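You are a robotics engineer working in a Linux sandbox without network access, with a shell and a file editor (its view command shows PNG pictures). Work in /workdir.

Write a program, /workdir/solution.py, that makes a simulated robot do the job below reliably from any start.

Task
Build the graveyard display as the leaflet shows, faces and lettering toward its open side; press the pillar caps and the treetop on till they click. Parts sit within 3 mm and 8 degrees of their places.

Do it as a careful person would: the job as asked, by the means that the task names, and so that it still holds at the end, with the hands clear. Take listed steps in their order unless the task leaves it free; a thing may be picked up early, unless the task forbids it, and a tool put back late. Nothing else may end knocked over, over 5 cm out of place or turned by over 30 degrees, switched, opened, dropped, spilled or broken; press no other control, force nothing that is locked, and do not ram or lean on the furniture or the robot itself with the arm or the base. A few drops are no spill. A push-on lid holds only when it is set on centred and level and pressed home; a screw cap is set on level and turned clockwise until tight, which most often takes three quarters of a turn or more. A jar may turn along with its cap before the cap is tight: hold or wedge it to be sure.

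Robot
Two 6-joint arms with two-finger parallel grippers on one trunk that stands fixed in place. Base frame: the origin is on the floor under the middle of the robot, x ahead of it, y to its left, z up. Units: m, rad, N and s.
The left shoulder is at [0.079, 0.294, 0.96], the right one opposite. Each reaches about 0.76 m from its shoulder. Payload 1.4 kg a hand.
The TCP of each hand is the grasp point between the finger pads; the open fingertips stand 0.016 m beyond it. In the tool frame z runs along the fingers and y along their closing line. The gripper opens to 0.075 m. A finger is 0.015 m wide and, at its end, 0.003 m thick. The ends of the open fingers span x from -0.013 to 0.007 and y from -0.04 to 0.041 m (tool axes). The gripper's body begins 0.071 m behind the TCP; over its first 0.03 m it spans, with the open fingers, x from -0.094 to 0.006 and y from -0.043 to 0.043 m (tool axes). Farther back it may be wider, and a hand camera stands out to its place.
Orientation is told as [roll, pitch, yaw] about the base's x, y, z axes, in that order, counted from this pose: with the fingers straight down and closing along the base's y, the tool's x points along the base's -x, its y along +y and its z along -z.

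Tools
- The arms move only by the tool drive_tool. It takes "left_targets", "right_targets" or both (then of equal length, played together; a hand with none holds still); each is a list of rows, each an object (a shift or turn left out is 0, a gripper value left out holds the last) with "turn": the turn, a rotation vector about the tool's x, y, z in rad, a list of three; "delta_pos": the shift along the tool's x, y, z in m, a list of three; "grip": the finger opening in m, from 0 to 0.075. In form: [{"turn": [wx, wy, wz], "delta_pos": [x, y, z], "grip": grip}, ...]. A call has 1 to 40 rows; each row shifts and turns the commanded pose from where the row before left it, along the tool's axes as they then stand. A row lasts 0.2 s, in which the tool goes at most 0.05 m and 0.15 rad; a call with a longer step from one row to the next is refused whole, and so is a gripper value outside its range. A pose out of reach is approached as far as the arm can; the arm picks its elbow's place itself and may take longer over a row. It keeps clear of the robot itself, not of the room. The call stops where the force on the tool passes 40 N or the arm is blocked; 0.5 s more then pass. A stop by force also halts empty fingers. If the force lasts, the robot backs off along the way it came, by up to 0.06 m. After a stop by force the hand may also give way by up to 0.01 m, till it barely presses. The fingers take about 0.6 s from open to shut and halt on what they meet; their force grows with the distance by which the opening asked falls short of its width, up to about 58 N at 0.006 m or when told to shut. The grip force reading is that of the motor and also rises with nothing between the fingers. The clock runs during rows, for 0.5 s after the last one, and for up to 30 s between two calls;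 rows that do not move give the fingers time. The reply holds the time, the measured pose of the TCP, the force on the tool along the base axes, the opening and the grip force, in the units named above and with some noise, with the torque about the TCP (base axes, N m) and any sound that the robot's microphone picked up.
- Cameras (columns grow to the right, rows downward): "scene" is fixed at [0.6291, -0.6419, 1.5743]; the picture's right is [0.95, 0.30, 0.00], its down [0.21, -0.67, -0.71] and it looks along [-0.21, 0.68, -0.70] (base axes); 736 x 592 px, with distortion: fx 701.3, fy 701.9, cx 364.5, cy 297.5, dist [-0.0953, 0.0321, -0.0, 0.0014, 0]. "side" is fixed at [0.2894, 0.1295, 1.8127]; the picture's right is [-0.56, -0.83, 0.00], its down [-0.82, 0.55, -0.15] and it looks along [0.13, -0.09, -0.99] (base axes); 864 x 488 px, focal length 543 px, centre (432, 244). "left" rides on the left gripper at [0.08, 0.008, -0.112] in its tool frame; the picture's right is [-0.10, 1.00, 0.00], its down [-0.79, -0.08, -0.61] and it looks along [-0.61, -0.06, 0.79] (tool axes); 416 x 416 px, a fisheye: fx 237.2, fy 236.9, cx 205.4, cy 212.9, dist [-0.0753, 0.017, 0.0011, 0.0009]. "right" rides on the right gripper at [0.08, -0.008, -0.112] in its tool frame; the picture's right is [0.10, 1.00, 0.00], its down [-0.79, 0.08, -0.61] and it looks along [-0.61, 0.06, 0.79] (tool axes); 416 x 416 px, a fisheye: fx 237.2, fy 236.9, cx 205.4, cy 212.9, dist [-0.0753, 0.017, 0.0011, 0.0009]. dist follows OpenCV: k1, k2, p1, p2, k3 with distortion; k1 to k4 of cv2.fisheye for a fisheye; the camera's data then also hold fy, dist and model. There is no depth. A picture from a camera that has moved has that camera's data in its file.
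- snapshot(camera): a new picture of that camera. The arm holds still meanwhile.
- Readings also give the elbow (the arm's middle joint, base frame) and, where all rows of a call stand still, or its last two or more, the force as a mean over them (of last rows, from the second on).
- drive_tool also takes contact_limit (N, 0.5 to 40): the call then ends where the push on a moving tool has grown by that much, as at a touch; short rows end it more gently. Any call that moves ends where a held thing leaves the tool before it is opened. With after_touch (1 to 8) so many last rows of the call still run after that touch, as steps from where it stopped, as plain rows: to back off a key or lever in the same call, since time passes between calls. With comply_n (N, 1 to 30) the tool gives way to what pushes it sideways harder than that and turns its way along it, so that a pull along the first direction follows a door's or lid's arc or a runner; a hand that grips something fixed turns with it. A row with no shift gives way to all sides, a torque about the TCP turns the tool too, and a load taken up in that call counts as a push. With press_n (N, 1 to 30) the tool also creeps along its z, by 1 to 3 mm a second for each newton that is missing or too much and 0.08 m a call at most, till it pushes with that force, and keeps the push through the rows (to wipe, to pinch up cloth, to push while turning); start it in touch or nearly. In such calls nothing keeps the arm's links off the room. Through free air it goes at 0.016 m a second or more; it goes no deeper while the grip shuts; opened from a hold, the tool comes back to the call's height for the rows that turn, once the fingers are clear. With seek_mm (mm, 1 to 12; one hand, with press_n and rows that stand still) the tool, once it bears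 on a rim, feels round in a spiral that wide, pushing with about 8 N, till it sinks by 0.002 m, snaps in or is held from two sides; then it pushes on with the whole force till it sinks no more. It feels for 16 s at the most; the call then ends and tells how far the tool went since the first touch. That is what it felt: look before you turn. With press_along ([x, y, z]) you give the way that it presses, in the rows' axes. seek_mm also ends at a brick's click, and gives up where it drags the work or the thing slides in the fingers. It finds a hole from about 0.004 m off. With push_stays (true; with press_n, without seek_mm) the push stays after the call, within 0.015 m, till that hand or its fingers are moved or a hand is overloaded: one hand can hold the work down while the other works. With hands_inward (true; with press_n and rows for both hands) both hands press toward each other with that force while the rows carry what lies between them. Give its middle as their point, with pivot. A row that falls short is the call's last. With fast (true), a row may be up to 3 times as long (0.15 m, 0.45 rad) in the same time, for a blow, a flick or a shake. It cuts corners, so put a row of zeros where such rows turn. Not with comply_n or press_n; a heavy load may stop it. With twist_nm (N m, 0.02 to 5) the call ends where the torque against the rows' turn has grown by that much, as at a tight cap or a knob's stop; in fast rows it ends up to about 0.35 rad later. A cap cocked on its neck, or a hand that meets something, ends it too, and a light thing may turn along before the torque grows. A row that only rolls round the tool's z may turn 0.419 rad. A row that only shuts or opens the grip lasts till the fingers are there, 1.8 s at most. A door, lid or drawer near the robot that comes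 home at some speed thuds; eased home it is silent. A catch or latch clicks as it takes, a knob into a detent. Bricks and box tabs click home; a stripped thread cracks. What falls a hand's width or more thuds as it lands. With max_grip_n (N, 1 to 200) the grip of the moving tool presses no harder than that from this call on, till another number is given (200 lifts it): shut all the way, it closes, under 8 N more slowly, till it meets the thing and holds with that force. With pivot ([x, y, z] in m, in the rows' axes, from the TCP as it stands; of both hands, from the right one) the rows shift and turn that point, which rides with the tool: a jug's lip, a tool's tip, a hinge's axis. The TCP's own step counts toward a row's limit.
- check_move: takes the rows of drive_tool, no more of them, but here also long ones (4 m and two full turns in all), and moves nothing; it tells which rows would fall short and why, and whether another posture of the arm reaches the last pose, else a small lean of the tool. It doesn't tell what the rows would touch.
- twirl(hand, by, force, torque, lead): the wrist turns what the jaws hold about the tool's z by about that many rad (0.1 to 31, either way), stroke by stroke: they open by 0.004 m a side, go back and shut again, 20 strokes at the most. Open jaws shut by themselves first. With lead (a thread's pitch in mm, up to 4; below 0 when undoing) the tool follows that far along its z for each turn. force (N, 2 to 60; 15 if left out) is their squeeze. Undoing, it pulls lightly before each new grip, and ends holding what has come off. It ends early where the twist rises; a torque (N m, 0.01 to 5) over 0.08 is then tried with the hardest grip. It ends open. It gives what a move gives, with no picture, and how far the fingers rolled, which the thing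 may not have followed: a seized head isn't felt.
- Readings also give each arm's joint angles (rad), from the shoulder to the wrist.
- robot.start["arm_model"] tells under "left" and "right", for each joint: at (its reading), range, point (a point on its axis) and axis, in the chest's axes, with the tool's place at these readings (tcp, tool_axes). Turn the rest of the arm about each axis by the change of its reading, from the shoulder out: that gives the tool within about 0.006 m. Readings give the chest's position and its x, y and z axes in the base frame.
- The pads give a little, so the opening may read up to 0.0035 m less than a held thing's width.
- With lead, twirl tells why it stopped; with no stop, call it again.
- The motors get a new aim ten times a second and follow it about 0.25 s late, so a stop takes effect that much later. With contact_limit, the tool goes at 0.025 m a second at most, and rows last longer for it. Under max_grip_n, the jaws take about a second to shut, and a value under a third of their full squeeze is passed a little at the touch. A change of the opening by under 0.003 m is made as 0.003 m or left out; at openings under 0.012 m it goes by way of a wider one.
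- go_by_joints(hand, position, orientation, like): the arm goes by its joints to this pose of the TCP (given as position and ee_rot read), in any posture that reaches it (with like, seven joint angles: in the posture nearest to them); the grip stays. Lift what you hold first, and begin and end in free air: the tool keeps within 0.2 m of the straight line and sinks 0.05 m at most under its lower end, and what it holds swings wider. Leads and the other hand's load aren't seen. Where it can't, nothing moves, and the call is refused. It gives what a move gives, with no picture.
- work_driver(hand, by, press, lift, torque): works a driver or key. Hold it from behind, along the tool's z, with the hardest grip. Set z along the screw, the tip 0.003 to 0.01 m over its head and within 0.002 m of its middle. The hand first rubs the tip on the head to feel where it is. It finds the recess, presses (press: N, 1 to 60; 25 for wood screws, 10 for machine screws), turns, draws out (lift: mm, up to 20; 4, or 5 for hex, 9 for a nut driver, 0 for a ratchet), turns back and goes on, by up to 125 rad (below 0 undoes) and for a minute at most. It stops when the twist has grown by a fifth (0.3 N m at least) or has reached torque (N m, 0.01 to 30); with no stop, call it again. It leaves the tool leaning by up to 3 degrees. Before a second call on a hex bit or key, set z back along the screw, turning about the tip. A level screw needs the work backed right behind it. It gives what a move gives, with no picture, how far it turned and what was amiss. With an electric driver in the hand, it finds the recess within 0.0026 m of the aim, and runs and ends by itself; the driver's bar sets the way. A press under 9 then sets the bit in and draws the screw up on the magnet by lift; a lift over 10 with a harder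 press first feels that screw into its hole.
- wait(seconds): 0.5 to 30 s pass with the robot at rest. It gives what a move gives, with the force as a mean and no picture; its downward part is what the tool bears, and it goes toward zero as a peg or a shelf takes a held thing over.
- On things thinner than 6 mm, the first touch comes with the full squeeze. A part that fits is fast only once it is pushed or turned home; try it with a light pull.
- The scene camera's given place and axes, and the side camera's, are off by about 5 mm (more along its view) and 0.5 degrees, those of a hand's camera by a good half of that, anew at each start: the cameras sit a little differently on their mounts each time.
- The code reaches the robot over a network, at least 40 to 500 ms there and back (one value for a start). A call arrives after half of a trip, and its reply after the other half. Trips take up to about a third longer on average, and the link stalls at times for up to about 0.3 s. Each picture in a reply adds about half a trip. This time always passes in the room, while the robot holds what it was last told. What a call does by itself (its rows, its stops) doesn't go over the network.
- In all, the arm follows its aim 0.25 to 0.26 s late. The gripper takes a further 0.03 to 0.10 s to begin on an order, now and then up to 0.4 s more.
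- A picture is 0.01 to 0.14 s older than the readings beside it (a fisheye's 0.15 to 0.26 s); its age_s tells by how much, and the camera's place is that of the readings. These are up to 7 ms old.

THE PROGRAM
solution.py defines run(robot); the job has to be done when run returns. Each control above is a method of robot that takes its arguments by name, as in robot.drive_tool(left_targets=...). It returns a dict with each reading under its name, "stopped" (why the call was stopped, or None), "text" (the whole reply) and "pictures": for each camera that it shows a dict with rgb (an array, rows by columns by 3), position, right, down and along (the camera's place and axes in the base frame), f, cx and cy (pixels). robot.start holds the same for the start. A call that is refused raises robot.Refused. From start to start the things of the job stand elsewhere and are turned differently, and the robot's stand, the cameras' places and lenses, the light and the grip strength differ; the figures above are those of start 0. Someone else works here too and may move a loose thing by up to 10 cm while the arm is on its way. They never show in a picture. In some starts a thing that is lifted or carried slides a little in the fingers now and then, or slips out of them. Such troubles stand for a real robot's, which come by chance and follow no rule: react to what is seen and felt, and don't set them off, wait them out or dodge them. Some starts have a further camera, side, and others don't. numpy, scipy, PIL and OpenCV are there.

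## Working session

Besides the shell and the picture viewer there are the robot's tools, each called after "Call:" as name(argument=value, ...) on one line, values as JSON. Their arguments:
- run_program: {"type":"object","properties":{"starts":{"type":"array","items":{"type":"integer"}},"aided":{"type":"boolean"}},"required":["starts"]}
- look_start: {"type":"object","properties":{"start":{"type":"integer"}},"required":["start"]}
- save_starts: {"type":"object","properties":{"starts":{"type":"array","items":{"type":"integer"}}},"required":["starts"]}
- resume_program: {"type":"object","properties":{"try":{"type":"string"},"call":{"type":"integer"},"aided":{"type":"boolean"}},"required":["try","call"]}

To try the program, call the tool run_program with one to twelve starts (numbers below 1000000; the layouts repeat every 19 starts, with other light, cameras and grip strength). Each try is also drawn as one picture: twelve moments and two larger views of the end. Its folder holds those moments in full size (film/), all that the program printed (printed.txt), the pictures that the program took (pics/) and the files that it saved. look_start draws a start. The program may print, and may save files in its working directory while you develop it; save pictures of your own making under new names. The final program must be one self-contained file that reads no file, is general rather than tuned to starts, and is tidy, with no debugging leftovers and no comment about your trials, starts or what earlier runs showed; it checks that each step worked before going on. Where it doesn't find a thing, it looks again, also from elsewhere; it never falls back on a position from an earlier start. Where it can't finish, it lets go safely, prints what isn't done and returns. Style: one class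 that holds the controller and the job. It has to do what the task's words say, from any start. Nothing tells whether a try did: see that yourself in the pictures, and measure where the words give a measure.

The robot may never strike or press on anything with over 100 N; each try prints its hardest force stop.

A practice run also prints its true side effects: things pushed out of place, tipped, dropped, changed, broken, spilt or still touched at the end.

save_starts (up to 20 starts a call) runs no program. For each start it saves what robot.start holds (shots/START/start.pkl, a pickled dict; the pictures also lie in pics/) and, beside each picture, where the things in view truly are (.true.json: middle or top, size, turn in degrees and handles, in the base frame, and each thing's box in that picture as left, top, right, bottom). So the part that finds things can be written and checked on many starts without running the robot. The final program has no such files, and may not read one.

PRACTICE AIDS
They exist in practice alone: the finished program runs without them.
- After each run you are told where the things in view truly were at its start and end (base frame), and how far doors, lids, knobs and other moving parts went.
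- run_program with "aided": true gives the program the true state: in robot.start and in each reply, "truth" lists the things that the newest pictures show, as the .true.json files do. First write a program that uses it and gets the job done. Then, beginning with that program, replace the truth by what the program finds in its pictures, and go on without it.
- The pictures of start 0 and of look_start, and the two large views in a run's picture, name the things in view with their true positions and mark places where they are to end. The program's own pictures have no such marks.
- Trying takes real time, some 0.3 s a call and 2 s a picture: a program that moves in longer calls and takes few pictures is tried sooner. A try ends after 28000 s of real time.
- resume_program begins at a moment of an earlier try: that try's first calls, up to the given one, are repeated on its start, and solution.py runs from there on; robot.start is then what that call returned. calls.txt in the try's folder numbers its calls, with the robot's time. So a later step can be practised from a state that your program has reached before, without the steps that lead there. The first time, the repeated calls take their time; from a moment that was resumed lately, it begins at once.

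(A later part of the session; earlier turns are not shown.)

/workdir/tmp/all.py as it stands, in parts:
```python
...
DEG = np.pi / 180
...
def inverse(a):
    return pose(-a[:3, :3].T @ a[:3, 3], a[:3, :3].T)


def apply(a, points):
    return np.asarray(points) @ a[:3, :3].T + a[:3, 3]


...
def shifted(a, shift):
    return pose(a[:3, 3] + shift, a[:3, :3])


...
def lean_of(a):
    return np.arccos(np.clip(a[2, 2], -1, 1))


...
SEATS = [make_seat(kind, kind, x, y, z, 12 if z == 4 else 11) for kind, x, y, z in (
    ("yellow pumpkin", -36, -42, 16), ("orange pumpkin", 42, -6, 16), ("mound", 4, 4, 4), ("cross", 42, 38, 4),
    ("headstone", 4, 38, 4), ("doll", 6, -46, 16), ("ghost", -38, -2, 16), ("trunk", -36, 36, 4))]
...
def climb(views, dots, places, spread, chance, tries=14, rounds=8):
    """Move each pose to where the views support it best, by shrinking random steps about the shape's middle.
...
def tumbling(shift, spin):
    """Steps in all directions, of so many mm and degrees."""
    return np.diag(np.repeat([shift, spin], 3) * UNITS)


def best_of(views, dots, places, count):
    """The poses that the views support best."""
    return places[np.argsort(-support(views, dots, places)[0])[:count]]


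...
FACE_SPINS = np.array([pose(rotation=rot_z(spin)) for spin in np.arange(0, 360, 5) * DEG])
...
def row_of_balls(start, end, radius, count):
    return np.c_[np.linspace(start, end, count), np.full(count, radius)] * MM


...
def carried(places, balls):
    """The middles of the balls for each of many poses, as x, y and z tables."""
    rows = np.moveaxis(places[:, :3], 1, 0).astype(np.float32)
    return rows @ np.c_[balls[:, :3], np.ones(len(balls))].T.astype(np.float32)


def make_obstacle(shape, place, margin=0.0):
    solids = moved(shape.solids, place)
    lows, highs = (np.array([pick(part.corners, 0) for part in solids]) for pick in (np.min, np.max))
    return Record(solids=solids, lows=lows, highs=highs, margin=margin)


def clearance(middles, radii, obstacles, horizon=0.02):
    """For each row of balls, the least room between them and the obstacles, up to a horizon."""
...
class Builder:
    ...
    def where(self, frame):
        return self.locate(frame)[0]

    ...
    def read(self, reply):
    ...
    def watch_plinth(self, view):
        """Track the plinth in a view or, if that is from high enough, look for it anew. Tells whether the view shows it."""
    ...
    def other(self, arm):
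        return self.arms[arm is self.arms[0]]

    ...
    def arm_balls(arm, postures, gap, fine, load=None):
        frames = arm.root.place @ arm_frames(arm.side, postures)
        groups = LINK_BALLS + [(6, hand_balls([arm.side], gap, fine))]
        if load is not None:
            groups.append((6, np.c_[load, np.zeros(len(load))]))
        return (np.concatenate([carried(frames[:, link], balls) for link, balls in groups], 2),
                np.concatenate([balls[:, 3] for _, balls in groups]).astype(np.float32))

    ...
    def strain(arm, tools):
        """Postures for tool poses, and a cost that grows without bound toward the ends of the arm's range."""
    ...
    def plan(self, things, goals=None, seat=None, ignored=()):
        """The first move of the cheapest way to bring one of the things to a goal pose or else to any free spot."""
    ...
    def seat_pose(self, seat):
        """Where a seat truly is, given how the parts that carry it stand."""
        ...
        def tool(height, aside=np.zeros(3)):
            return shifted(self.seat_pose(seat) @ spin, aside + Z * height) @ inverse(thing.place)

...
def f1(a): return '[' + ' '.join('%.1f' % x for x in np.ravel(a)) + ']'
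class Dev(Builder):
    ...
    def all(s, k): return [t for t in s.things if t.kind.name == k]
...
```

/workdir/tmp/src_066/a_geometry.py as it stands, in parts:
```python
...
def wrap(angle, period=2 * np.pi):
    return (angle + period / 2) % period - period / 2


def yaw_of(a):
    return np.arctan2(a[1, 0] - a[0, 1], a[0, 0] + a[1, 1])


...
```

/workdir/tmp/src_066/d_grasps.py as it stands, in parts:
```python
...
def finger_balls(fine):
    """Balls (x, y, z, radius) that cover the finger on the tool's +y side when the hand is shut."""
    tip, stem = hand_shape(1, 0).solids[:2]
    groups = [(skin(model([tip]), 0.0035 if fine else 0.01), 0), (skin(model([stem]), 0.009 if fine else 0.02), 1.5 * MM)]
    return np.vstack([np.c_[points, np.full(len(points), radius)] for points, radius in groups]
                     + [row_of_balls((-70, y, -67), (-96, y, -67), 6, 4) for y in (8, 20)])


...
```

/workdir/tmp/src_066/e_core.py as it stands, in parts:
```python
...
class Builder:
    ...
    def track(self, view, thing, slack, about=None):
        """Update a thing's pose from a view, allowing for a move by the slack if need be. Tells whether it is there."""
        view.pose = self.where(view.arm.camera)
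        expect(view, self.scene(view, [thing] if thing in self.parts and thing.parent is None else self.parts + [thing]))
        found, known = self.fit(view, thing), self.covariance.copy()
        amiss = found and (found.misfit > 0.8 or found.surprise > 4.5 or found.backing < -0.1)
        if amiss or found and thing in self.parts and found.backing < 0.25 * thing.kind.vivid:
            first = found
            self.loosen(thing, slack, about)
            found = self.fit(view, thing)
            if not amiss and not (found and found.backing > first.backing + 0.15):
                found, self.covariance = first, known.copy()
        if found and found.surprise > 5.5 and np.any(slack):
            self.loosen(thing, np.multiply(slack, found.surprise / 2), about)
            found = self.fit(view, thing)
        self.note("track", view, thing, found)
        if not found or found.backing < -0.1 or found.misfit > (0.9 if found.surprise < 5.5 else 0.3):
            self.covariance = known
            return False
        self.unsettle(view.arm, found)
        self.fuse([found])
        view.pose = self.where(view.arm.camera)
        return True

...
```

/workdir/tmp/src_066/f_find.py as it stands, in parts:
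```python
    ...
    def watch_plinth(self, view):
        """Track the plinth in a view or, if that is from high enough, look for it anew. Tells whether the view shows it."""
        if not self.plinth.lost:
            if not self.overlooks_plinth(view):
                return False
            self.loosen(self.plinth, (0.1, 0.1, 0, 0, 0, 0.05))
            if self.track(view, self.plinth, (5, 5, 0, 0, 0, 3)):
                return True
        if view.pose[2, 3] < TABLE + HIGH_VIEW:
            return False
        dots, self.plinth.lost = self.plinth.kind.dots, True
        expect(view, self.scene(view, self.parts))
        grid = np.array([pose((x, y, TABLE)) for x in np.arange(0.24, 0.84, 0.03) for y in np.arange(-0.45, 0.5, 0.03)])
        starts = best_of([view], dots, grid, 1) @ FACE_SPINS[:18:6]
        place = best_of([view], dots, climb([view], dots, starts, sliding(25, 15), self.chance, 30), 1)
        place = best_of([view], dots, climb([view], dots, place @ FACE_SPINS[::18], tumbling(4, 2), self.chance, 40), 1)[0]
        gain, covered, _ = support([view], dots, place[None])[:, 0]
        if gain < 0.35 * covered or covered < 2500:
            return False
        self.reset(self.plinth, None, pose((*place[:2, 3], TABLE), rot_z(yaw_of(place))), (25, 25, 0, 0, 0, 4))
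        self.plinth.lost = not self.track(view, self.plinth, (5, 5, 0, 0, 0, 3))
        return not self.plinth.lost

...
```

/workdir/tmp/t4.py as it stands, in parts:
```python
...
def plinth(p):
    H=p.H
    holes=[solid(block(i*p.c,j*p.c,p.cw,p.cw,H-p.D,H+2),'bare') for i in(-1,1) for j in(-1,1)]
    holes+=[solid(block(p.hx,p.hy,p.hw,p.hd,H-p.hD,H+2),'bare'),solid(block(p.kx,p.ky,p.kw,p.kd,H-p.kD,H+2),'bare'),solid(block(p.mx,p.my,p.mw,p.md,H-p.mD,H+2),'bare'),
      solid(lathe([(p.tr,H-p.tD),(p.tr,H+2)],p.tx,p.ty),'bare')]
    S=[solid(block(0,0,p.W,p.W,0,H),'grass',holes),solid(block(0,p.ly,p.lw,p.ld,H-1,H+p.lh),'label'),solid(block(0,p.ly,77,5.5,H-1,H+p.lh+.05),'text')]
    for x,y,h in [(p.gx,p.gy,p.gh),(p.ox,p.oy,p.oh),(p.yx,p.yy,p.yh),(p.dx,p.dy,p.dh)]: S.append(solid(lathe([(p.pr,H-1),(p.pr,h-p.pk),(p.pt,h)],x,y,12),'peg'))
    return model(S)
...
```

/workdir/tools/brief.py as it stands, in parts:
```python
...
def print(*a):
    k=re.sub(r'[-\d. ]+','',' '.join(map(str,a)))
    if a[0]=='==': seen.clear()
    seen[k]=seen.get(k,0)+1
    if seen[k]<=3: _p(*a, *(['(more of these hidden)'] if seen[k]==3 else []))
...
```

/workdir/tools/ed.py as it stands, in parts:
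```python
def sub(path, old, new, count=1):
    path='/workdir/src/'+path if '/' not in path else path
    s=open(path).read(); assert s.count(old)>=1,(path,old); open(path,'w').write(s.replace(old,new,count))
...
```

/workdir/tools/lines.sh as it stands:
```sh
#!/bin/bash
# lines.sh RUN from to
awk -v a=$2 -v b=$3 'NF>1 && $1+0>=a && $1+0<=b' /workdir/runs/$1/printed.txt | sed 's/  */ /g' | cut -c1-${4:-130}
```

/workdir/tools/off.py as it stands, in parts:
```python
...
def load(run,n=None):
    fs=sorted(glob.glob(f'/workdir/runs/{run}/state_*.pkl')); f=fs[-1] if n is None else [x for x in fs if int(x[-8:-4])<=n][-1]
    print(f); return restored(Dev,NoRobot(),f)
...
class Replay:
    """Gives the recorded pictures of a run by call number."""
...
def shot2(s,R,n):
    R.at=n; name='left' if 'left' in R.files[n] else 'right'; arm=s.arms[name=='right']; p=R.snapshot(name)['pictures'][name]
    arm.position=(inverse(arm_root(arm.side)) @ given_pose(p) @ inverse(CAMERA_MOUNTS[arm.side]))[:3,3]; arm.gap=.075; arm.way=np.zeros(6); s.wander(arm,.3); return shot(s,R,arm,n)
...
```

```bash
cd /workdir; cat tools/off.py; for f in tmp/t300.py tmp/t301.py tmp/t302.py tmp/t303.py; do echo "--- $f"; cat $f; done; ls runs | tail -15; cat tools/res.sh tools/res3.sh tools/mk.sh; cat tmp/main.py
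```

```text
# offline: exec(open('tools/off.py').read()); s=load('034_start1')
import os,glob,sys
os.environ['OPENBLAS_NUM_THREADS']='1'
exec(compile(''.join(open(f).read() for f in sorted(glob.glob('/workdir/src/[a-y]_*.py'))+['/workdir/tools/dev.py']),'/workdir/tmp/all.py','exec'))
open('/workdir/tmp/all.py','w').write(''.join(open(f).read() for f in sorted(glob.glob('/workdir/src/[a-y]_*.py'))+['/workdir/tools/dev.py']))
class NoRobot:
    start={}
    class Refused(Exception): pass
def load(run,n=None):
    fs=sorted(glob.glob(f'/workdir/runs/{run}/state_*.pkl')); f=fs[-1] if n is None else [x for x in fs if int(x[-8:-4])<=n][-1]
    print(f); return restored(Dev,NoRobot(),f)
import json
class Replay:
    """Gives the recorded pictures of a run by call number."""
    start={}
    class Refused(Exception): pass
    def __init__(s,run):
        d='/workdir/runs/'+run; snaps=[int(l.split()[0]) for l in open(d+'/calls.txt') if 'snapshot' in l]
        fs=[f for f in sorted(glob.glob(d+'/pics/*.png'),key=lambda f:int(f.split('/')[-1].split('_')[0]) if f.split('/')[-1][0].isdigit() else 0) if '/000_' not in f and '_end' not in f]
        s.files=dict(zip(snaps[-len(fs):],fs)); s.at=0
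    def snapshot(s,camera):
        f=s.files[s.at]; p=json.load(open(f[:-4]+'.json')); p['rgb']=cv2.imread(f)[...,::-1]; s.last=p
        if 'centre' in p: p['cx'],p['cy']=p['centre']
        return {'pictures':{camera:p}}
def shot(s,R,arm,n):
    s.robot.r=R; R.at=n; s.robot.n=n-1; return s.snapshot(arm)
def shot2(s,R,n):
    R.at=n; name='left' if 'left' in R.files[n] else 'right'; arm=s.arms[name=='right']; p=R.snapshot(name)['pictures'][name]
    arm.position=(inverse(arm_root(arm.side)) @ given_pose(p) @ inverse(CAMERA_MOUNTS[arm.side]))[:3,3]; arm.gap=.075; arm.way=np.zeros(6); s.wander(arm,.3); return shot(s,R,arm,n)
def true_of(st,word):
    T=json.load(open(glob.glob(f'/workdir/shots/{st}/pics/*scene.true.json')[0])); T=T['things'] if isinstance(T,dict) else T
    return [t for t in T if word in t['name']]
--- tmp/t300.py
exec(open('/workdir/tools/off.py').read())
import io,contextlib
os.chdir('/workdir/tmp')
for run in sys.argv[1:]:
    ns=[int(l.split()[0]) for l in open(f'/workdir/runs/{run}/printed.txt') if 'opinion ghost' in l]
    R=Replay(run); out=[]; last=None
    for n in ns:
        with contextlib.redirect_stdout(io.StringIO()):
            fs=sorted(glob.glob(f'/workdir/runs/{run}/state_*.pkl')); f=[x for x in fs if int(x[-8:-4])<=n][-1]
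            if f!=last: s=load(run,n); s.pics=False; last=f
            v=shot2(s,R,n); s.watch_plinth(v); g=s.seated['ghost']
            k=s.covariance.copy(); s.loosen(g,(1,1,1,1,1,0)); fd=s.fit(v,g); s.covariance=k
            expect(v,s.scene(v))
            P=v.pose@fd.place if fd else s.where(g)
            P=pose(P[:3,3],s.where(s.plinth)[:3,:3])
            spins=np.arange(-90,91,2.5)
            e=np.max([face_evidence(v,g.kind,shifted(P,Z*r)@np.array([pose(rotation=rot_z(a*DEG)) for a in spins])) for r in (-1*MM,0,1*MM)],0)
            e=blurred(e[None].astype(np.float32),1.0)[0]
            c=apply(inverse(P),v.pose[:3,3])
        out.append('%4.0f:%.2f(b%.0f e%.0f)'%(spins[e.argmax()],e.max(),np.arctan2(c[0],-c[1])/DEG,np.arctan2(c[2],norm(c[:2]))/DEG))
    print(run,' '.join(o for o in out if float(o.split(':')[1][:4].strip('('))>0.15), f'[{len(out)} views]',flush=True)
--- tmp/t301.py
exec(open('/workdir/tools/off.py').read())
import io,contextlib
os.chdir('/workdir/tmp')
PRI={'a':(0.5,0.5,4,1,1,0.3),'b':(0.3,0.3,3,0.5,0.5,0.2)}
for run in sys.argv[1:]:
    ns=sorted({int(l.split()[0]) for l in open(f'/workdir/runs/{run}/printed.txt') if 'opinion fence' in l})
    R=Replay(run); last=None; res={}
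    for n in ns:
        with contextlib.redirect_stdout(io.StringIO()):
            fs=sorted(glob.glob(f'/workdir/runs/{run}/state_*.pkl')); f=[x for x in fs if int(x[-8:-4])<=n][-1]
            if f!=last: s=load(run,n); s.pics=False; last=f
            v=shot2(s,R,n); s.watch_plinth(v)
            for seat in SEATS:
                if seat.kind.name=='fence' and seat.name in s.seated:
                    t=s.seated[seat.name]
                    if not s.in_plain_sight(v,t): continue
                    for key,pri in PRI.items():
                        k=s.covariance.copy(); p0=t.place
                        s.reset(t,s.plinth,inverse(s.where(s.plinth))@s.seat_pose(seat),pri); fd=s.fit(v,t); s.covariance=k; t.place=p0
                        if fd:
                            cam=s.relate(s.plinth,v.arm.camera)[0]
                            res.setdefault((f[-8:-4],seat.name[:5],key),[]).append((cam@fd.place)[2,3]*1e3-16)
    print(run)
    for st in sorted({k[0] for k in res}):
        for key in PRI:
            print('  ',st,key,' | '.join(nm+' %4.1f '%np.median(res[st,nm,key])+f1(res[st,nm,key]) for nm in ('back ','left ','right') if (st,nm,key) in res),flush=True)
--- tmp/t302.py
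exec(open('/workdir/tools/off.py').read())
import io,contextlib
os.chdir('/workdir/tmp')
for run in sys.argv[1:]:
    L=[l.split() for l in open(f'/workdir/runs/{run}/printed.txt')]
    groups=[]; cur=set()
    for w in L:
        if len(w)>2 and w[1]=='opinion': cur.add(int(w[0]))
        elif len(w)>2 and w[1]=='PLACED' and cur: groups.append(sorted(cur)); cur=set()
    R=Replay(run); out=[]
    for ns in groups:
        with contextlib.redirect_stdout(io.StringIO()):
            s=load(run,ns[0]-1); s.pics=False
            ms=[t for t in s.seated.values() if t.kind.face]
            for t in ms: t.signs[:]=0
            for n in ns:
                v=shot2(s,R,n); s.watch_plinth(v); expect(v,s.scene(v))
                for t in ms: s.read_face(v,t)
        out.append(' '.join('%s %d:%.1f/%.1f%s'%(t.kind.name[0],wrap(5*t.signs.argmax(),360),t.signs.max(),t.signs[0],' ELSEWHERE'*bool(s.faces_elsewhere(t))) for t in ms))
    print(run,' | '.join(out),flush=True)
--- tmp/t303.py
exec(open('/workdir/tools/off.py').read())
import io,contextlib
os.chdir('/workdir/tmp')
for n in (779,1104,1116,1127,1145,1149,1178):
    with contextlib.redirect_stdout(io.StringIO()): s=load('066_start309',n)
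    print(n,f1(s.where(s.plinth)[:3,3]*1e3),'%.1f'%(yaw_of(s.where(s.plinth))/DEG),s.plinth.lost)
s=load('066_start309',779); seat=SEATS[-1]; t=s.all('treetop')[0]; s.busy=t
m=s.plan([t],s.seat_pose(seat)@FACE_SPINS[::3],seat); print(m.arm.name,m.cost,180-lean_of(m.tool)/DEG)
P=s.strain(m.arm,m.tool[None])[0]
for o in s.things:
    if o is not t and not o.lost:
        r=s.room_for(m.arm,P,m.width,[make_obstacle(o.kind.bulk,s.where(o))],horizon=.03)[0]; r2=s.room_for(m.arm,P,m.width,[make_obstacle(o.kind.shape,s.where(o))],horizon=.03)[0]
        if r<.02: print(o.kind.name,f1(o.place[:3,3]*1e3),'%.1f %.1f'%(r*1e3,r2*1e3))
g=s.grasps_for(t); ob=s.obstacles([t])
for k,goal in enumerate(s.seat_pose(seat)@FACE_SPINS[::3]):
    st=s.make_station(g,goal,seat=seat); out=[]
    for i in (0,1):
        for _ in range(6): s.check_station(st,g,i,np.zeros(len(g.costs)),ob)
        c=np.where(st.checked[i],st.costs[i],np.inf); f,v=np.unravel_index(c.argmin(),c.shape)
        out.append('%.1f tilt %.0f'%(c.min(),180-lean_of(goal@g.tools[f,v])/DEG))
    print(k*15,out,end='; ')
fixed12
fixed13
fixed14
fixed15
fixed16
fixed17
fixed18
fixed2
fixed3
fixed4
fixed5
fixed6
fixed7
fixed8
fixed9
#!/bin/bash
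# res.sh RUN CALL [pics]
cd /workdir; (printf "STATE='/workdir/runs/$1/state_%04d.pkl'; PICS=${3:-False}\n" $2; cat tmp/r.py) > tmp/r2.py; ls runs/$1/state_$(printf %04d $2).pkl && tools/mk.sh tmp/r2.py
#!/bin/bash
# res3.sh RUN CALL STEPS : a few steps only
cd /workdir; (printf "STATE='/workdir/runs/$1/state_%04d.pkl'; STEPS=${3:-1}\n" $2; cat tmp/r3.py) > tmp/r2.py; ls runs/$1/state_$(printf %04d $2).pkl && tools/mk.sh tmp/r2.py
#!/bin/bash
cd /workdir; (echo "import os; os.environ['OPENBLAS_NUM_THREADS']='1'"; cat src/[a-y]_*.py tools/dev.py $1) > /workdir/solution.py; python -m pyflakes solution.py 2>/dev/null | grep -i undefined; python -c "import ast;ast.parse(open('/workdir/solution.py').read())"
def run(robot):
    import traceback
    s=begin(robot); s.pics=False
    try: s.build()
    except BaseException: print(traceback.format_exc(-3))
    s.say('END t',s.robot.t,'cpu %.0f'%time.process_time(),'real %.0f'%(time.time()-T0),'mem',resource.getrusage(0).ru_maxrss//1000)
    print('\n'*3000)
```

```bash
cd /workdir; cat src/c_vision2.py; cat src/_head.txt; cat src/z_run.py
```

```text
# ---------------------------------------------------------------- telling things by their paint and outline

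HUE_SPREADS = (np.hypot(0.018, 0.23 * np.linalg.norm(PAINT_TONES[:, 1:], axis=1))
               + 0.09 * np.maximum(-PAINT_TONES[:, 0] - 0.7, 0))
MARKS = np.array([paint in ("text", "groove", "ink", "writing", "iron", "bark") for paint in PAINTS], np.float32)
PLAIN = np.array([paint in ("table", "wood", "label") for paint in PAINTS], np.float32)


def tones_of(image):
    logs = np.log(blurred(image, 0.9) + 4)
    return np.stack([np.log(blurred(image @ LUMA, 0.6) + 4), logs[..., 0] - logs[..., 1], logs[..., 2] - logs[..., 1]], -1)


def table_tone(image, usable):
    """The tone of the table's top: the bluest of the large bright patches in a view of it."""
    tones = tones_of(image)[usable]
    tones = tones[tones[:, 0] > np.percentile(tones[:, 0], 35)]
    tone = tones[np.argsort(tones[:, 2] - tones[:, 1])[int(0.93 * len(tones))]]
    for _ in range(5):
        tone = np.median(tones[np.linalg.norm(tones[:, 1:] - tone[1:], axis=1) < 0.04], 0)
    return tone


def paint_colours(table):
    """The colours of all paints in a camera that gives the table this tone."""
    tones = PAINT_TONES + table
    colours = np.exp(np.c_[tones[:, 1], np.zeros(len(tones)), tones[:, 2]])
    return colours * (np.exp(tones[:, 0]) / (colours @ LUMA))[:, None] - 4


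def traits_of(image, table):
    """For each pixel: its tone less that of the table nearby, how much it looks like part of a thin dark mark,
    and how far an edge may have smeared its hue."""
    tones = tones_of(image) - table
    light = np.ascontiguousarray(tones[..., 0])
    dip = np.clip((cv2.morphologyEx(light, cv2.MORPH_BLACKHAT, np.ones((9, 9))) - 0.1) / 0.25, 0, 1)
    edge = blurred(cv2.morphologyEx(light, cv2.MORPH_GRADIENT, np.ones((3, 3))), 1.0)
    bare = ((np.hypot(tones[..., 1], tones[..., 2]) < 0.03) & (edge < 0.15) & (light > -1)).astype(np.float32)
    tones[..., 0] -= smoothed(light * bare, 14) / (smoothed(bare, 14) + 0.02)
    return np.dstack([tones, dip, 0.2 * np.maximum(edge - 0.08, 0)]).reshape(-1, 5).astype(np.float16)


def likeness(traits, paints, rise=1.0):
    """How well pixels agree with paints on faces that look upward by rise: from 0 to 1."""
    traits = traits.astype(np.float32)
    off = traits[..., :3] - PAINT_TONES[paints]
    light = off[..., 0] - 0.27 * (rise - 1)
    distance = ((light * np.where(light > 0, 4.5, 2.4 + 4 * PLAIN[paints])) ** 2
                + (off[..., 1] ** 2 + off[..., 2] ** 2) / (HUE_SPREADS[paints] ** 2 + traits[..., 4] ** 2))
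    alike = 1 / (1 + (distance / 6) ** 2)
    return alike + traits[..., 3] * (MARKS[paints] * (1 - alike) - PLAIN[paints] * alike)


def expect(view, bodies, afresh=True):
    """Note in a view how near the bodies are at each pixel, and how well they or the table account for it."""
    if afresh:
        view.explained = np.maximum(view.bare, np.float32(0.75))
        view.nearness = np.where(view.usable, np.float32(0), np.float32(1e3)).ravel()
    nearness, faces = (layer.ravel() for layer in draw(view.lens, bodies, (0, 0, view.lens.width, view.lens.height), False))
    pixels = np.flatnonzero(nearness > view.nearness)
    paints = np.concatenate([body.shape.paints for body in bodies])[faces[pixels] - 1]
    rises = np.concatenate([body.shape.normals @ (view.pose @ body.place)[2, :3] for body in bodies])[faces[pixels] - 1]
    known = np.flatnonzero((paints > 0) & (paints < CLUTTER))
    fitting = np.where(paints >= CLUTTER, np.float32(0.75), np.float32(0))
    fitting[known] = likeness(view.traits[pixels[known]], paints[known], rises[known])
    view.explained[pixels] = np.maximum(fitting, view.bare[pixels])
    view.nearness[pixels] = nearness[pixels]


def glimpse(view, points):
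    """The pixel numbers of points (x, y and z tables in the camera's frame), their distances, and which are in sight."""
    columns, rows = project(view.lens, *points)
    distances = np.sqrt(points[0] ** 2 + points[1] ** 2 + points[2] ** 2)
    inside = (columns > 0) & (columns < view.lens.width - 1) & (rows > 0) & (rows < view.lens.height - 1)
    pixels = np.where(inside, (rows + 0.5).astype(np.int32) * view.lens.width + (columns + 0.5).astype(np.int32), 0)
    return pixels, distances, inside & ((distances - 5 * MM) * view.nearness[pixels] < 1)


def support(views, dots, places):
    """For each pose of a shape: how many pixels it accounts for better than the known scene does, less those
    that it accounts for worse; how many it covers; and how many of these have its paint."""
    if len(places) * len(dots.paints) > 2e5:
        return np.hstack([support(views, dots, half) for half in np.array_split(places, 2)])
    totals = np.zeros((3, len(places)))
    rises = places[:, 2, :3].astype(np.float32) @ (dots.normals / np.linalg.norm(dots.normals, axis=0))
    for view in views:
        seen = np.moveaxis((inverse(view.pose) @ places)[:, :3], 1, 0).astype(np.float32)
        points = seen[..., :3] @ dots.points + seen[..., 3:]
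        facing = -np.sum(points * (seen[..., :3] @ dots.normals), 0)
        owners, numbers = np.nonzero(facing > 0)
        pixels, distances, clear = glimpse(view, points[:, owners, numbers])
        owners, numbers, pixels = owners[clear], numbers[clear], pixels[clear]
        areas = facing[owners, numbers] * view.lens.fx ** 2 / distances[clear] ** 3
        alike = likeness(view.traits[pixels], dots.paints[numbers], rises[owners, numbers])
        alike = np.where(dots.paints[numbers] >= CLUTTER, 0.75 * (1 - view.bare[pixels]), alike)
        explained = view.explained[pixels]
        for total, share in zip(totals, (alike - explained - 0.3 * (1 - alike) * (1 - explained), 1, alike)):
            total += np.bincount(owners, areas * share, len(places))
    return totals


def climb(views, dots, places, spread, chance, tries=14, rounds=8):
    """Move each pose to where the views support it best, by shrinking random steps about the shape's middle.

    The first steps are random mixtures of the rows of spread."""
    for scale in np.geomspace(1, 0.15, rounds):
        steps = scale * chance.normal(size=(len(places), tries, len(spread))) @ spread
        steps[:, 0] = 0
        turns = Rotation.from_rotvec(steps[..., 3:].reshape(-1, 3)).as_matrix().reshape(len(places), tries, 3, 3)
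        trials = np.repeat(places[:, None], tries, 1)
        trials[..., :3, :3] = turns @ trials[..., :3, :3]
        trials[..., :3, 3] += steps[..., :3] + (places[:, None, :3, :3] - trials[..., :3, :3]) @ dots.middle
        gains = support(views, dots, trials.reshape(-1, 4, 4))[0].reshape(len(places), tries)
        places = trials[np.arange(len(places)), gains.argmax(1)]
    return places


def sliding(shift, spin):
    """Steps on a level floor, of so many mm and degrees."""
    return tumbling(shift, spin)[[0, 1, 5]]


def tumbling(shift, spin):
    """Steps in all directions, of so many mm and degrees."""
    return np.diag(np.repeat([shift, spin], 3) * UNITS)


def best_of(views, dots, places, count):
    """The poses that the views support best."""
    return places[np.argsort(-support(views, dots, places)[0])[:count]]


def best_turned(views, kind, place, chance):
    """The best supported of the poses that a part can take on the same spot by turning on its floor."""
    views = sorted(views, key=lambda view: -support([view], kind.dots, place[None])[1, 0])[:7]
    spins = np.arange(0, 360 / (kind.turns if lean_of(place) < 10 * DEG else 1), 30) * DEG
    places = np.array([turned_about(place, apply(place, kind.shape.middle), Z * spin) for spin in spins])
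    places = best_of(views, kind.dots, climb(views, kind.dots, places, sliding(3, 10), chance, 12, 5), 3)
    return best_of(views, kind.dots, climb(views, kind.dots, places, sliding(1.5, 7), chance, 20), 1)[0]


GROUND_RISE = 5 * MM
LOW_VIEW, HIGH_VIEW = 70 * MM, 110 * MM
GROUND_COLUMNS = len(np.arange(-0.122, 0.56, 0.003))
HEIGHT_CELLS = 200
SIGHT_STEPS = np.array([20, 30, 42, 56, 75, 100, 130, 170, 220]) * MM
SIDES = np.array([rot_z(yaw * DEG) @ rot_y(-40 * DEG) @ X for yaw in range(0, 360, 45)])
JITTERS = np.array([pose((x, y, 0)) for x, y in product((-1.8 * MM, 0, 1.8 * MM), repeat=2)])


def height_cells(points):
    cells = np.clip(((points[..., :2] + (0, 0.7)) / 0.007).astype(int), 0, HEIGHT_CELLS - 1)
    return cells[..., 0], cells[..., 1]


FACE_SPINS = np.array([pose(rotation=rot_z(spin)) for spin in np.arange(0, 360, 5) * DEG])


def face_evidence(view, kind, places):
    """For each pose of a thing: how much the view speaks for the marks of its face being where that pose has them."""
    evidence = np.zeros(len(places))
    seen = np.moveaxis((inverse(view.pose) @ places)[:, :3], 1, 0)
    for marks, plain, normal, contrast in kind.face:
        points = seen[..., :3] @ (np.r_[marks, plain].T * MM) + seen[..., 3:]
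        pixels, distances, clear = glimpse(view, points)
        light = view.traits[pixels, 0].astype(float)
        darker = np.median(light[:, len(marks):], 1) - light[:, :len(marks)].mean(1)
        facing = -np.sum(points[..., 0] * (seen[..., :3] @ normal), 0) / distances[:, 0]
        weight = clear.all(1) * np.clip(2 * facing - 0.4, 0, 1) * np.minimum(0.22 / distances[:, 0], 1) ** 2
        evidence += weight * np.clip(darker / contrast - 0.5, -0.5, 1) / len(kind.face)
    return evidence


"""Builds the graveyard display with a two-armed robot.

The hand cameras find the parts by comparing their pictures with drawn models. One filter estimates the parts' poses together
with the arms' flaws. Each step is planned from what is known then, and checked by sight or by its click before the next.
"""



def run(robot):
    Builder(robot).build()
```

```bash
cd /workdir; cat > tmp/t304.py <<'E'
exec(open('/workdir/tools/off.py').read())
import io,contextlib
os.chdir('/workdir/tmp')
s=load('066_start309',779); seat=SEATS[-1]; t=s.all('treetop')[0]; s.busy=t
m=s.plan([t],s.seat_pose(seat)@FACE_SPINS[::3],seat); print(m.arm.name,m.cost,180-lean_of(m.tool)/DEG)
P=s.strain(m.arm,m.tool[None])[0]
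mid,rad=s.arm_balls(m.arm,P,m.width,True)
for o in s.things:
    if o is not t and not o.lost and o.kind.name in('doll','trunk','ghost','fence','cap','headstone','cross'):
        ob=[make_obstacle(o.kind.shape,s.where(o))]
        r=clearance(mid.transpose(0,2,1),rad[:,None],ob,0.03) if 0 else np.array([clearance(mid[:,:,k:k+1],rad[k:k+1],ob,0.03)[0] for k in range(len(rad))])
        k=r.argmin()
        if r[k]<0.02: print(o.kind.name,'%.1f'%(r[k]*1e3),'ball',f1(apply(inverse(m.tool),mid[:,0,k])*1e3),rad[k]*1e3,'in thing',f1(apply(inverse(s.where(o)),mid[:,0,k])*1e3))
print(f1(apply(inverse(s.where(s.plinth)),m.tool[:3,3])*1e3), np.round(s.where(s.plinth)[:3,:3].T@m.tool[:3,:3],2))
E
python tmp/t304.py; tools/lines.sh 066_start309 779 830 170 | head -60
```

```text
/workdir/runs/066_start309/state_0779.pkl
left 5.846939 48.0
headstone 17.6 ball [-16.7 13.5 1.4] 0.0 in thing [-23.3 -17.5 62.8]
doll 5.9 ball [-60.6 13.0 -52.6] 1.5 in thing [-3.8 2.3 54.3]
ghost 10.8 ball [-25.1 -9.4 -9.4] 1.5 in thing [2.7 2.3 51.3]
trunk 3.2 ball [-4.8 -8.9 15.5] 0.0 in thing [-9.1 -0.1 63.4]
fence 18.9 ball [-4.8 -11.2 15.5] 0.0 in thing [31.4 -20.9 51.4]
fence 19.8 ball [-88.0 34.0 -81.0] 12.0 in thing [-75.9 33.8 52.2]
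cap 16.4 ball [-59.5 -32.5 -51.3] 1.5 in thing [-22.8 18.4 8.8]
cap 10.3 ball [-88.0 34.0 -81.0] 12.0 in thing [32.6 -9.3 7.7]
[-33.8 26.8 80.2] [[-0.21  0.95 -0.23]
 [ 0.64  0.31  0.71]
 [ 0.74  0.   -0.67]]
779 treetop q0.14 s1.2 b0.80 
779 PLAN t1620 cpu100 treetop [412.9 -159.6] left cost 5.8 to treetop tilts 37 48 w17 z6 lean False
782 treetop q0.34 s2.6 b0.91 
784 landed [0.7 -0.3 0.5 0.1 -0.0 0.6] [-1.0 1.6 0.7]
785 grip 15.9 of 17.0, 55.4 N
787 treetop q0.75 s1.6 b1.00 held [-3.1 -0.0 17.3]
789 plinth q0.29 s5.4 b0.42 
789 treetop q0.32 s1.1 b1.00 held [-2.3 -0.1 17.2]
789 trunk q0.15 s0.4 b0.72 
791 hover [-0.7 1.4 6.4] aside [0.0 0.0] F 0.59
792 plinth q0.31 s1.6 b0.43 
792 treetop q0.28 s0.7 b1.00 held [-2.3 -0.1 16.9]
792 trunk q0.15 s0.6 b0.70 
794 hover [-0.6 -1.2 1.8] aside [0.0 0.0] F 1.1
795 try [0.1 -1.8 -2.8] aside [0.0 0.0] F 3.3
798 hover [-0.3 -0.4 2.3] aside [0.0 0.0] F 0.7
799 try [0.9 -1.8 -0.7] aside [0.0 0.0] F 3.0
802 hover [-1.3 2.2 -0.7] aside [0.2 0.2] F 0.7
805 hover [1.2 -0.6 0.5] aside [0.2 0.2] F 1.0
806 try [2.9 -1.3 0.3] aside [0.2 0.2] F 3.2
809 hover [0.1 1.0 -0.3] aside [0.0 0.5] F 0.3
810 try [2.0 -0.0 0.3] aside [0.0 0.5] F 4.6
813 hover [0.9 -0.3 8.5] aside [0.0 0.2] F 0.6
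814 plinth q0.30 s4.4 b0.42 
814 treetop q0.29 s0.7 b1.00 held [-1.3 -0.0 15.5]
814 trunk q0.14 s0.5 b0.72 
816 hover [-1.1 0.9 -0.0] aside [0.0 0.0] F 0.7
817 try [2.5 -2.3 -0.4] aside [0.0 0.0] F 4.8
820 hover [0.6 -0.4 1.1] aside [0.0 0.0] F 0.0
821 try [1.0 0.1 -0.5] aside [0.0 0.0] F 4.6
824 hover [-1.2 -0.8 0.2] aside [-0.5 0.0] F 1.1
825 try [-0.5 -1.1 -1.9] aside [-0.5 0.0] F 3.5
828 hover [-0.1 1.1 0.4] aside [0.0 0.8] F -0.1
829 try [2.0 -0.4 0.3] aside [0.0 0.8] F 3.1
```

```bash
cd /workdir; cat > tmp/t305.py <<'E'
exec(open('/workdir/tools/off.py').read())
import io,contextlib
os.chdir('/workdir/tmp')
for d in sorted(glob.glob('/workdir/runs/0[456][0-9]_start*')):
    run=d.split('/')[-1]
    if run[:3] not in ('045','047','054','058','064','066'): continue
    L=[l.split() for l in open(d+'/printed.txt') if l.strip()]
    R=None
    for i,w in enumerate(L):
        if len(w)>8 and w[1]=='PLAN' and 'to treetop' in ' '.join(w):
            rest=[]
            for x in L[i+1:]:
                if len(x)>1 and x[1]=='PLAN': break
                rest.append(x)
            tries=[x for x in rest if len(x)>1 and x[1]=='try']; looks=[int(x[0]) for x in rest if len(x)>2 and x[1]=='trunk' and x[2][0]=='q']
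            if not tries or len(looks)<2: continue
            ok=any(len(x)>1 and x[1]=='down' for x in rest)
            try:
                with contextlib.redirect_stdout(io.StringIO()):
                    s=load(run,int(w[0])); R=R or Replay(run); s.pics=False
                    v=shot2(s,R,looks[1]); arm=v.arm
                    if not hasattr(s,'doubtful'): s.doubtful=False
                    s.watch_plinth(v)
            except Exception as e: print(run,'err',e); continue
            t=s.all('treetop')[0]; tool=shifted(s.where(arm),-Z*0.0166)
            P=s.strain(arm,tool[None])[0]
            mid,rad=s.arm_balls(arm,P,.017,True); out=[]
            for o in s.things:
                if not o.lost and o.kind.name in('doll','ghost','fence','cap','headstone','cross'):
                    r=clearance(mid,rad,[make_obstacle(o.kind.shape,s.where(o))],0.03)[0]
                    if r<0.013: out.append('%s %.0f'%(o.kind.name,r*1e3))
            T=s.where(s.plinth)[:3,:3].T@tool[:3,:3]
            print(run,w[0],arm.name,'tries',len(tries),'OK' if ok else 'NO','tilt %.0f'%(180-lean_of(tool)/DEG),'bearing %.0f'%(np.arctan2(T[1,2],T[0,2])/DEG),'up' if T[2,0]>0 else 'down',' '.join(out),flush=True)
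E
python tmp/t305.py
```

```text
045_start100 730 left tries 1 OK tilt 48 bearing 110 up doll 4 ghost 10 cap 7
045_start101 729 left tries 1 OK tilt 48 bearing 12 up fence 1 cap 10
045_start103 584 left tries 1 OK tilt 51 bearing 12 up fence 5 cap 11
045_start106 583 right tries 1 OK tilt 70 bearing 156 down fence 12
045_start112 640 left tries 1 OK tilt 49 bearing 12 up fence 2 cap 10
045_start96 499 right tries 1 OK tilt 72 bearing 103 down cap 13
045_start97 580 left tries 1 OK tilt 50 bearing 13 up fence 2 cap 10
047_start104 655 right tries 1 OK tilt 63 bearing 118 down cap 13
047_start105 613 left tries 1 OK tilt 50 bearing 13 up fence 4 cap 12
047_start113 549 right tries 1 OK tilt 62 bearing 147 down fence 12
047_start127 531 right tries 1 OK tilt 60 bearing 162 down 
047_start142 683 right tries 3 OK tilt 63 bearing 118 down 
047_start99 679 left tries 1 OK tilt 47 bearing 13 up fence 4 cap 10
054_start200 752 left tries 2 OK tilt 48 bearing 6 up fence 6 cap 8
054_start201 625 left tries 1 OK tilt 50 bearing 13 up fence 4
054_start202 542 left tries 1 OK tilt 51 bearing 11 up fence 2 cap 12
054_start203 670 left tries 1 OK tilt 48 bearing 7 up fence 7 cap 7
054_start205 624 right tries 1 OK tilt 50 bearing 28 up fence 3
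054_start206 558 left tries 1 OK tilt 51 bearing 10 up fence 5 cap 8
054_start207 762 left tries 1 OK tilt 50 bearing 12 up fence 4 cap 11
054_start208 864 right tries 2 OK tilt 61 bearing 148 down 
058_start210 498 right tries 1 OK tilt 72 bearing 102 down headstone 12 ghost 10 cap 7
058_start211 588 left tries 1 OK tilt 48 bearing 13 up fence 4 cap 11
058_start212 559 left tries 1 OK tilt 48 bearing 3 up fence 2 cap 8
058_start213 726 left tries 1 OK tilt 50 bearing 13 up fence 2 cap 11
058_start214 721 left tries 13 NO tilt 48 bearing 109 up doll 2 ghost 6 cap 12
058_start214 834 left tries 13 NO tilt 48 bearing 108 up doll 2 ghost 7 cap 12 cap 11
058_start214 925 left tries 1 OK tilt 49 bearing 108 up doll 5 ghost 11 cap 9
058_start215 1083 left tries 1 OK tilt 48 bearing 12 up fence 2 cap 10
058_start217 597 right tries 1 OK tilt 61 bearing 146 down fence 12 cap 12
058_start219 688 left tries 1 OK tilt 51 bearing 9 up fence 3 cap 10
064_start230 575 left tries 1 OK tilt 52 bearing 13 up fence 7 cap 9
064_start237 777 right tries 3 OK tilt 60 bearing 118 down 
064_start238 1150 left tries 1 OK tilt 51 bearing 9 up fence 5 cap 10
064_start241 561 left tries 1 OK tilt 47 bearing 3 up fence 5 cap 4
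064_start242 619 right tries 1 OK tilt 73 bearing 103 down ghost 11 cap 7
064_start243 770 right tries 1 OK tilt 50 bearing -122 up headstone 9 fence 3
064_start254 834 left tries 1 OK tilt 60 bearing 13 down 
064_start273 827 left tries 4 OK tilt 58 bearing 29 down fence 11
064_start292 885 left tries 1 OK tilt 62 bearing 13 down fence 12
066_start300 593 right tries 1 OK tilt 50 bearing 13 up fence 3 cap 10
066_start301 556 left tries 1 OK tilt 51 bearing 12 up fence 3 cap 9
066_start302 633 left tries 1 OK tilt 47 bearing 13 up fence 2 cap 11
066_start303 575 right tries 1 NO tilt 63 bearing 118 down 
066_start303 593 right tries 1 OK tilt 64 bearing 148 down 
066_start304 600 right tries 1 OK tilt 59 bearing 146 down 
066_start306 568 left tries 1 OK tilt 48 bearing 12 up fence 3 cap 9
066_start307 544 left tries 1 OK tilt 48 bearing 7 up fence 6 cap 7
066_start308 561 left tries 1 OK tilt 50 bearing 16 up fence 5 cap 12
066_start309 779 left tries 14 NO tilt 48 bearing 112 up doll 1 ghost 7 cap 9
066_start309 872 left tries 15 NO tilt 49 bearing 109 up doll 3 ghost 9 cap 9
066_start309 990 left tries 13 NO tilt 51 bearing 109 up doll 0 ghost 9 cap 12 cap 10
066_start309 1155 left tries 1 OK tilt 53 bearing -106 up headstone 13 fence 1 cap 10
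066_start310 639 left tries 1 OK tilt 51 bearing 13 up fence 3 cap 10
066_start311 839 left tries 1 OK tilt 62 bearing 13 down 
```

```bash
cd /workdir; python - <<'E'
s=open('tmp/t305.py').read()
s=s.replace("                    if r<0.013: out.append('%s %.0f'%(o.kind.name,r*1e3))\n","""                    edge=np.vstack([row_of_balls((-20.9,sg*(8.5+y0),-4.3),(-94,sg*(8.5+y1),-71),0,25) for sg in (-1,1) for y0,y1 in ((0.6,4),(5.3,24))])
                    r2=clearance(carried(tool[None],edge),edge[:,3],[make_obstacle(o.kind.shape,s.where(o))],0.03)[0]
                    if r<0.008 or r2<0.004:
                        rr=np.array([clearance(mid[:,:,k:k+1],rad[k:k+1],[make_obstacle(o.kind.shape,s.where(o))],0.03)[0] for k in range(len(rad))]); k=rr.argmin()
                        out.append('%s %.0f/%.0f'%(o.kind.name,r*1e3,r2*1e3)+str(np.round(apply(inverse(tool),mid[:,0,k])*1e3).astype(int).tolist()))
""").replace("('045','047','054','058','064','066')","('045','058','066')")
open('tmp/t306.py','w').write(s)
E
python tmp/t306.py | grep ' up'
```

```text
045_start100 730 left tries 1 OK tilt 48 bearing 110 up doll 4/-3[-61, 13, -53] cap 7/20[-88, 34, -81]
045_start101 729 left tries 1 OK tilt 48 bearing 12 up fence 1/2[-25, 9, -9]
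045_start103 584 left tries 1 OK tilt 51 bearing 12 up fence 5/5[-25, -9, -9]
045_start112 640 left tries 1 OK tilt 49 bearing 12 up fence 2/2[-25, -9, -9]
045_start97 580 left tries 1 OK tilt 50 bearing 13 up fence 2/2[-25, 9, -9]
058_start211 588 left tries 1 OK tilt 48 bearing 13 up fence 4/4[-28, 17, -13]
058_start212 559 left tries 1 OK tilt 48 bearing 3 up fence 2/3[-21, -9, -4] cap 8/11[-22, -17, -13]
058_start213 726 left tries 1 OK tilt 50 bearing 13 up fence 2/3[-28, 17, -13]
058_start214 721 left tries 13 NO tilt 48 bearing 109 up doll 2/-5[-61, 13, -53] ghost 6/6[-25, -9, -9]
058_start214 834 left tries 13 NO tilt 48 bearing 108 up doll 2/-4[-61, 13, -53] ghost 7/7[-25, -9, -9]
058_start214 925 left tries 1 OK tilt 49 bearing 108 up doll 5/-2[-61, 13, -53]
058_start215 1083 left tries 1 OK tilt 48 bearing 12 up fence 2/2[-25, 9, -9]
058_start219 688 left tries 1 OK tilt 51 bearing 9 up fence 3/3[-25, -9, -9]
066_start300 593 right tries 1 OK tilt 50 bearing 13 up fence 3/2[-28, 17, -13]
066_start301 556 left tries 1 OK tilt 51 bearing 12 up fence 3/3[-31, 19, -17]
066_start302 633 left tries 1 OK tilt 47 bearing 13 up fence 2/2[-25, -9, -9]
066_start306 568 left tries 1 OK tilt 48 bearing 12 up fence 3/3[-28, 17, -13]
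066_start307 544 left tries 1 OK tilt 48 bearing 7 up fence 6/6[-21, 14, -4] cap 7/9[-22, -17, -13]
066_start308 561 left tries 1 OK tilt 50 bearing 16 up fence 5/4[-28, 17, -13]
066_start309 779 left tries 14 NO tilt 48 bearing 112 up doll 1/-5[-61, 13, -53] ghost 7/7[-25, -9, -9]
066_start309 872 left tries 15 NO tilt 49 bearing 109 up doll 3/-4[-63, 12, -55]
066_start309 990 left tries 13 NO tilt 51 bearing 109 up doll 0/-6[-63, 12, -55]
066_start309 1155 left tries 1 OK tilt 53 bearing -106 up fence 1/1[-28, -17, -13]
066_start310 639 left tries 1 OK tilt 51 bearing 13 up fence 3/4[-28, 17, -13]
```

```bash
cd /workdir; PYTHONPATH=tools python - <<'E'
from ed import *
sub('src/d_grasps.py','''                     + [row_of_balls((-70, y, -67), (-96, y, -67), 6, 4) for y in (8, 20)])''','''                     + [row_of_balls((-70, y, -67), (-96, y, -67), 6, 4) for y in (8, 20)]
                     + [row_of_balls((-44, 0.6 * y, -29), (-78, y, -57), 4, 6 if fine else 4) for y in (7, 20)])''')
sub('src/f_find.py','''        dots, self.plinth.lost = self.plinth.kind.dots, True
''','''        dots, heading, self.plinth.lost = self.plinth.kind.dots, yaw_of(self.where(self.plinth)), True
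''')
sub('src/f_find.py','''        place = best_of([view], dots, climb([view], dots, place @ FACE_SPINS[::18], tumbling(4, 2), self.chance, 40), 1)[0]
''','''        starts = place @ FACE_SPINS[::18]
        if self.surveyed and self.plinth.searches < 3:
            starts = starts[[abs(wrap(yaw_of(start) - heading, 2 * np.pi)) <= np.pi / 4 for start in starts]]
        place = best_of([view], dots, climb([view], dots, starts, tumbling(4, 2), self.chance, 40), 1)[0]
''')
sub('src/e_core.py','''        if not found or found.backing < -0.1 or found.misfit > (0.9 if found.surprise < 5.5 else 0.3):''','''        riders = sum(other.parent is thing for other in self.parts)
        if not found or found.backing < -0.1 or found.misfit > (0.9 if found.surprise < 5.5 else 0.3 + 0.01 * riders):''')
E
grep -n "def wrap" -A4 src/a_geometry.py; python tmp/t305.py | grep ' up'
```

```text
94:def wrap(angle, period=2 * np.pi):
95-    return (angle + period / 2) % period - period / 2
96-
97-
98-def yaw_of(a):
045_start100 730 left tries 1 OK tilt 48 bearing 110 up doll -6 ghost 10 cap 7
045_start101 729 left tries 1 OK tilt 48 bearing 12 up fence 1 cap 10
045_start103 584 left tries 1 OK tilt 51 bearing 12 up fence 5 cap 11
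045_start112 640 left tries 1 OK tilt 49 bearing 12 up fence 2 cap 10
045_start97 580 left tries 1 OK tilt 50 bearing 13 up fence 2 cap 10
047_start105 613 left tries 1 OK tilt 50 bearing 13 up fence 4 cap 12
047_start99 679 left tries 1 OK tilt 47 bearing 13 up fence 4 cap 10
054_start200 752 left tries 2 OK tilt 48 bearing 6 up fence 6 cap 8
054_start201 625 left tries 1 OK tilt 50 bearing 13 up fence 4
054_start202 542 left tries 1 OK tilt 51 bearing 11 up fence 2 cap 12
054_start203 670 left tries 1 OK tilt 48 bearing 7 up fence 7 cap 7
054_start205 624 right tries 1 OK tilt 50 bearing 28 up fence 3
054_start206 558 left tries 1 OK tilt 51 bearing 10 up fence 5 cap 8
054_start207 762 left tries 1 OK tilt 50 bearing 12 up fence 4 cap 11
058_start211 588 left tries 1 OK tilt 48 bearing 13 up fence 4 cap 11
058_start212 559 left tries 1 OK tilt 48 bearing 3 up fence 2 cap 8
058_start213 726 left tries 1 OK tilt 50 bearing 13 up fence 2 cap 11
058_start214 721 left tries 13 NO tilt 48 bearing 109 up doll -7 ghost 6 cap 12
058_start214 834 left tries 13 NO tilt 48 bearing 108 up doll -7 ghost 7 cap 12 cap 11
058_start214 925 left tries 1 OK tilt 49 bearing 108 up doll -4 ghost 11 cap 9
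058_start215 1083 left tries 1 OK tilt 48 bearing 12 up fence 2 cap 10
058_start219 688 left tries 1 OK tilt 51 bearing 9 up fence 3 cap 10
064_start230 575 left tries 1 OK tilt 52 bearing 13 up fence 7 cap 9
064_start238 1150 left tries 1 OK tilt 51 bearing 9 up fence 5 cap 10
064_start241 561 left tries 1 OK tilt 47 bearing 3 up fence 5 cap 4
064_start243 770 right tries 1 OK tilt 50 bearing -122 up headstone 9 fence 1
066_start300 593 right tries 1 OK tilt 50 bearing 13 up fence 3 cap 10
066_start301 556 left tries 1 OK tilt 51 bearing 12 up fence 3 cap 9
066_start302 633 left tries 1 OK tilt 47 bearing 13 up fence 2 cap 11
066_start306 568 left tries 1 OK tilt 48 bearing 12 up fence 3 cap 9
066_start307 544 left tries 1 OK tilt 48 bearing 7 up fence 6 cap 7
066_start308 561 left tries 1 OK tilt 50 bearing 16 up fence 5 cap 12
066_start309 779 left tries 14 NO tilt 48 bearing 112 up doll -8 ghost 7 cap 9
066_start309 872 left tries 15 NO tilt 49 bearing 109 up doll -8 ghost 9 cap 9
066_start309 990 left tries 13 NO tilt 51 bearing 109 up doll -11 ghost 9 cap 12 cap 10
066_start309 1155 left tries 1 OK tilt 53 bearing -106 up headstone 13 fence 1 cap 10
066_start310 639 left tries 1 OK tilt 51 bearing 13 up fence 3 cap 10
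```

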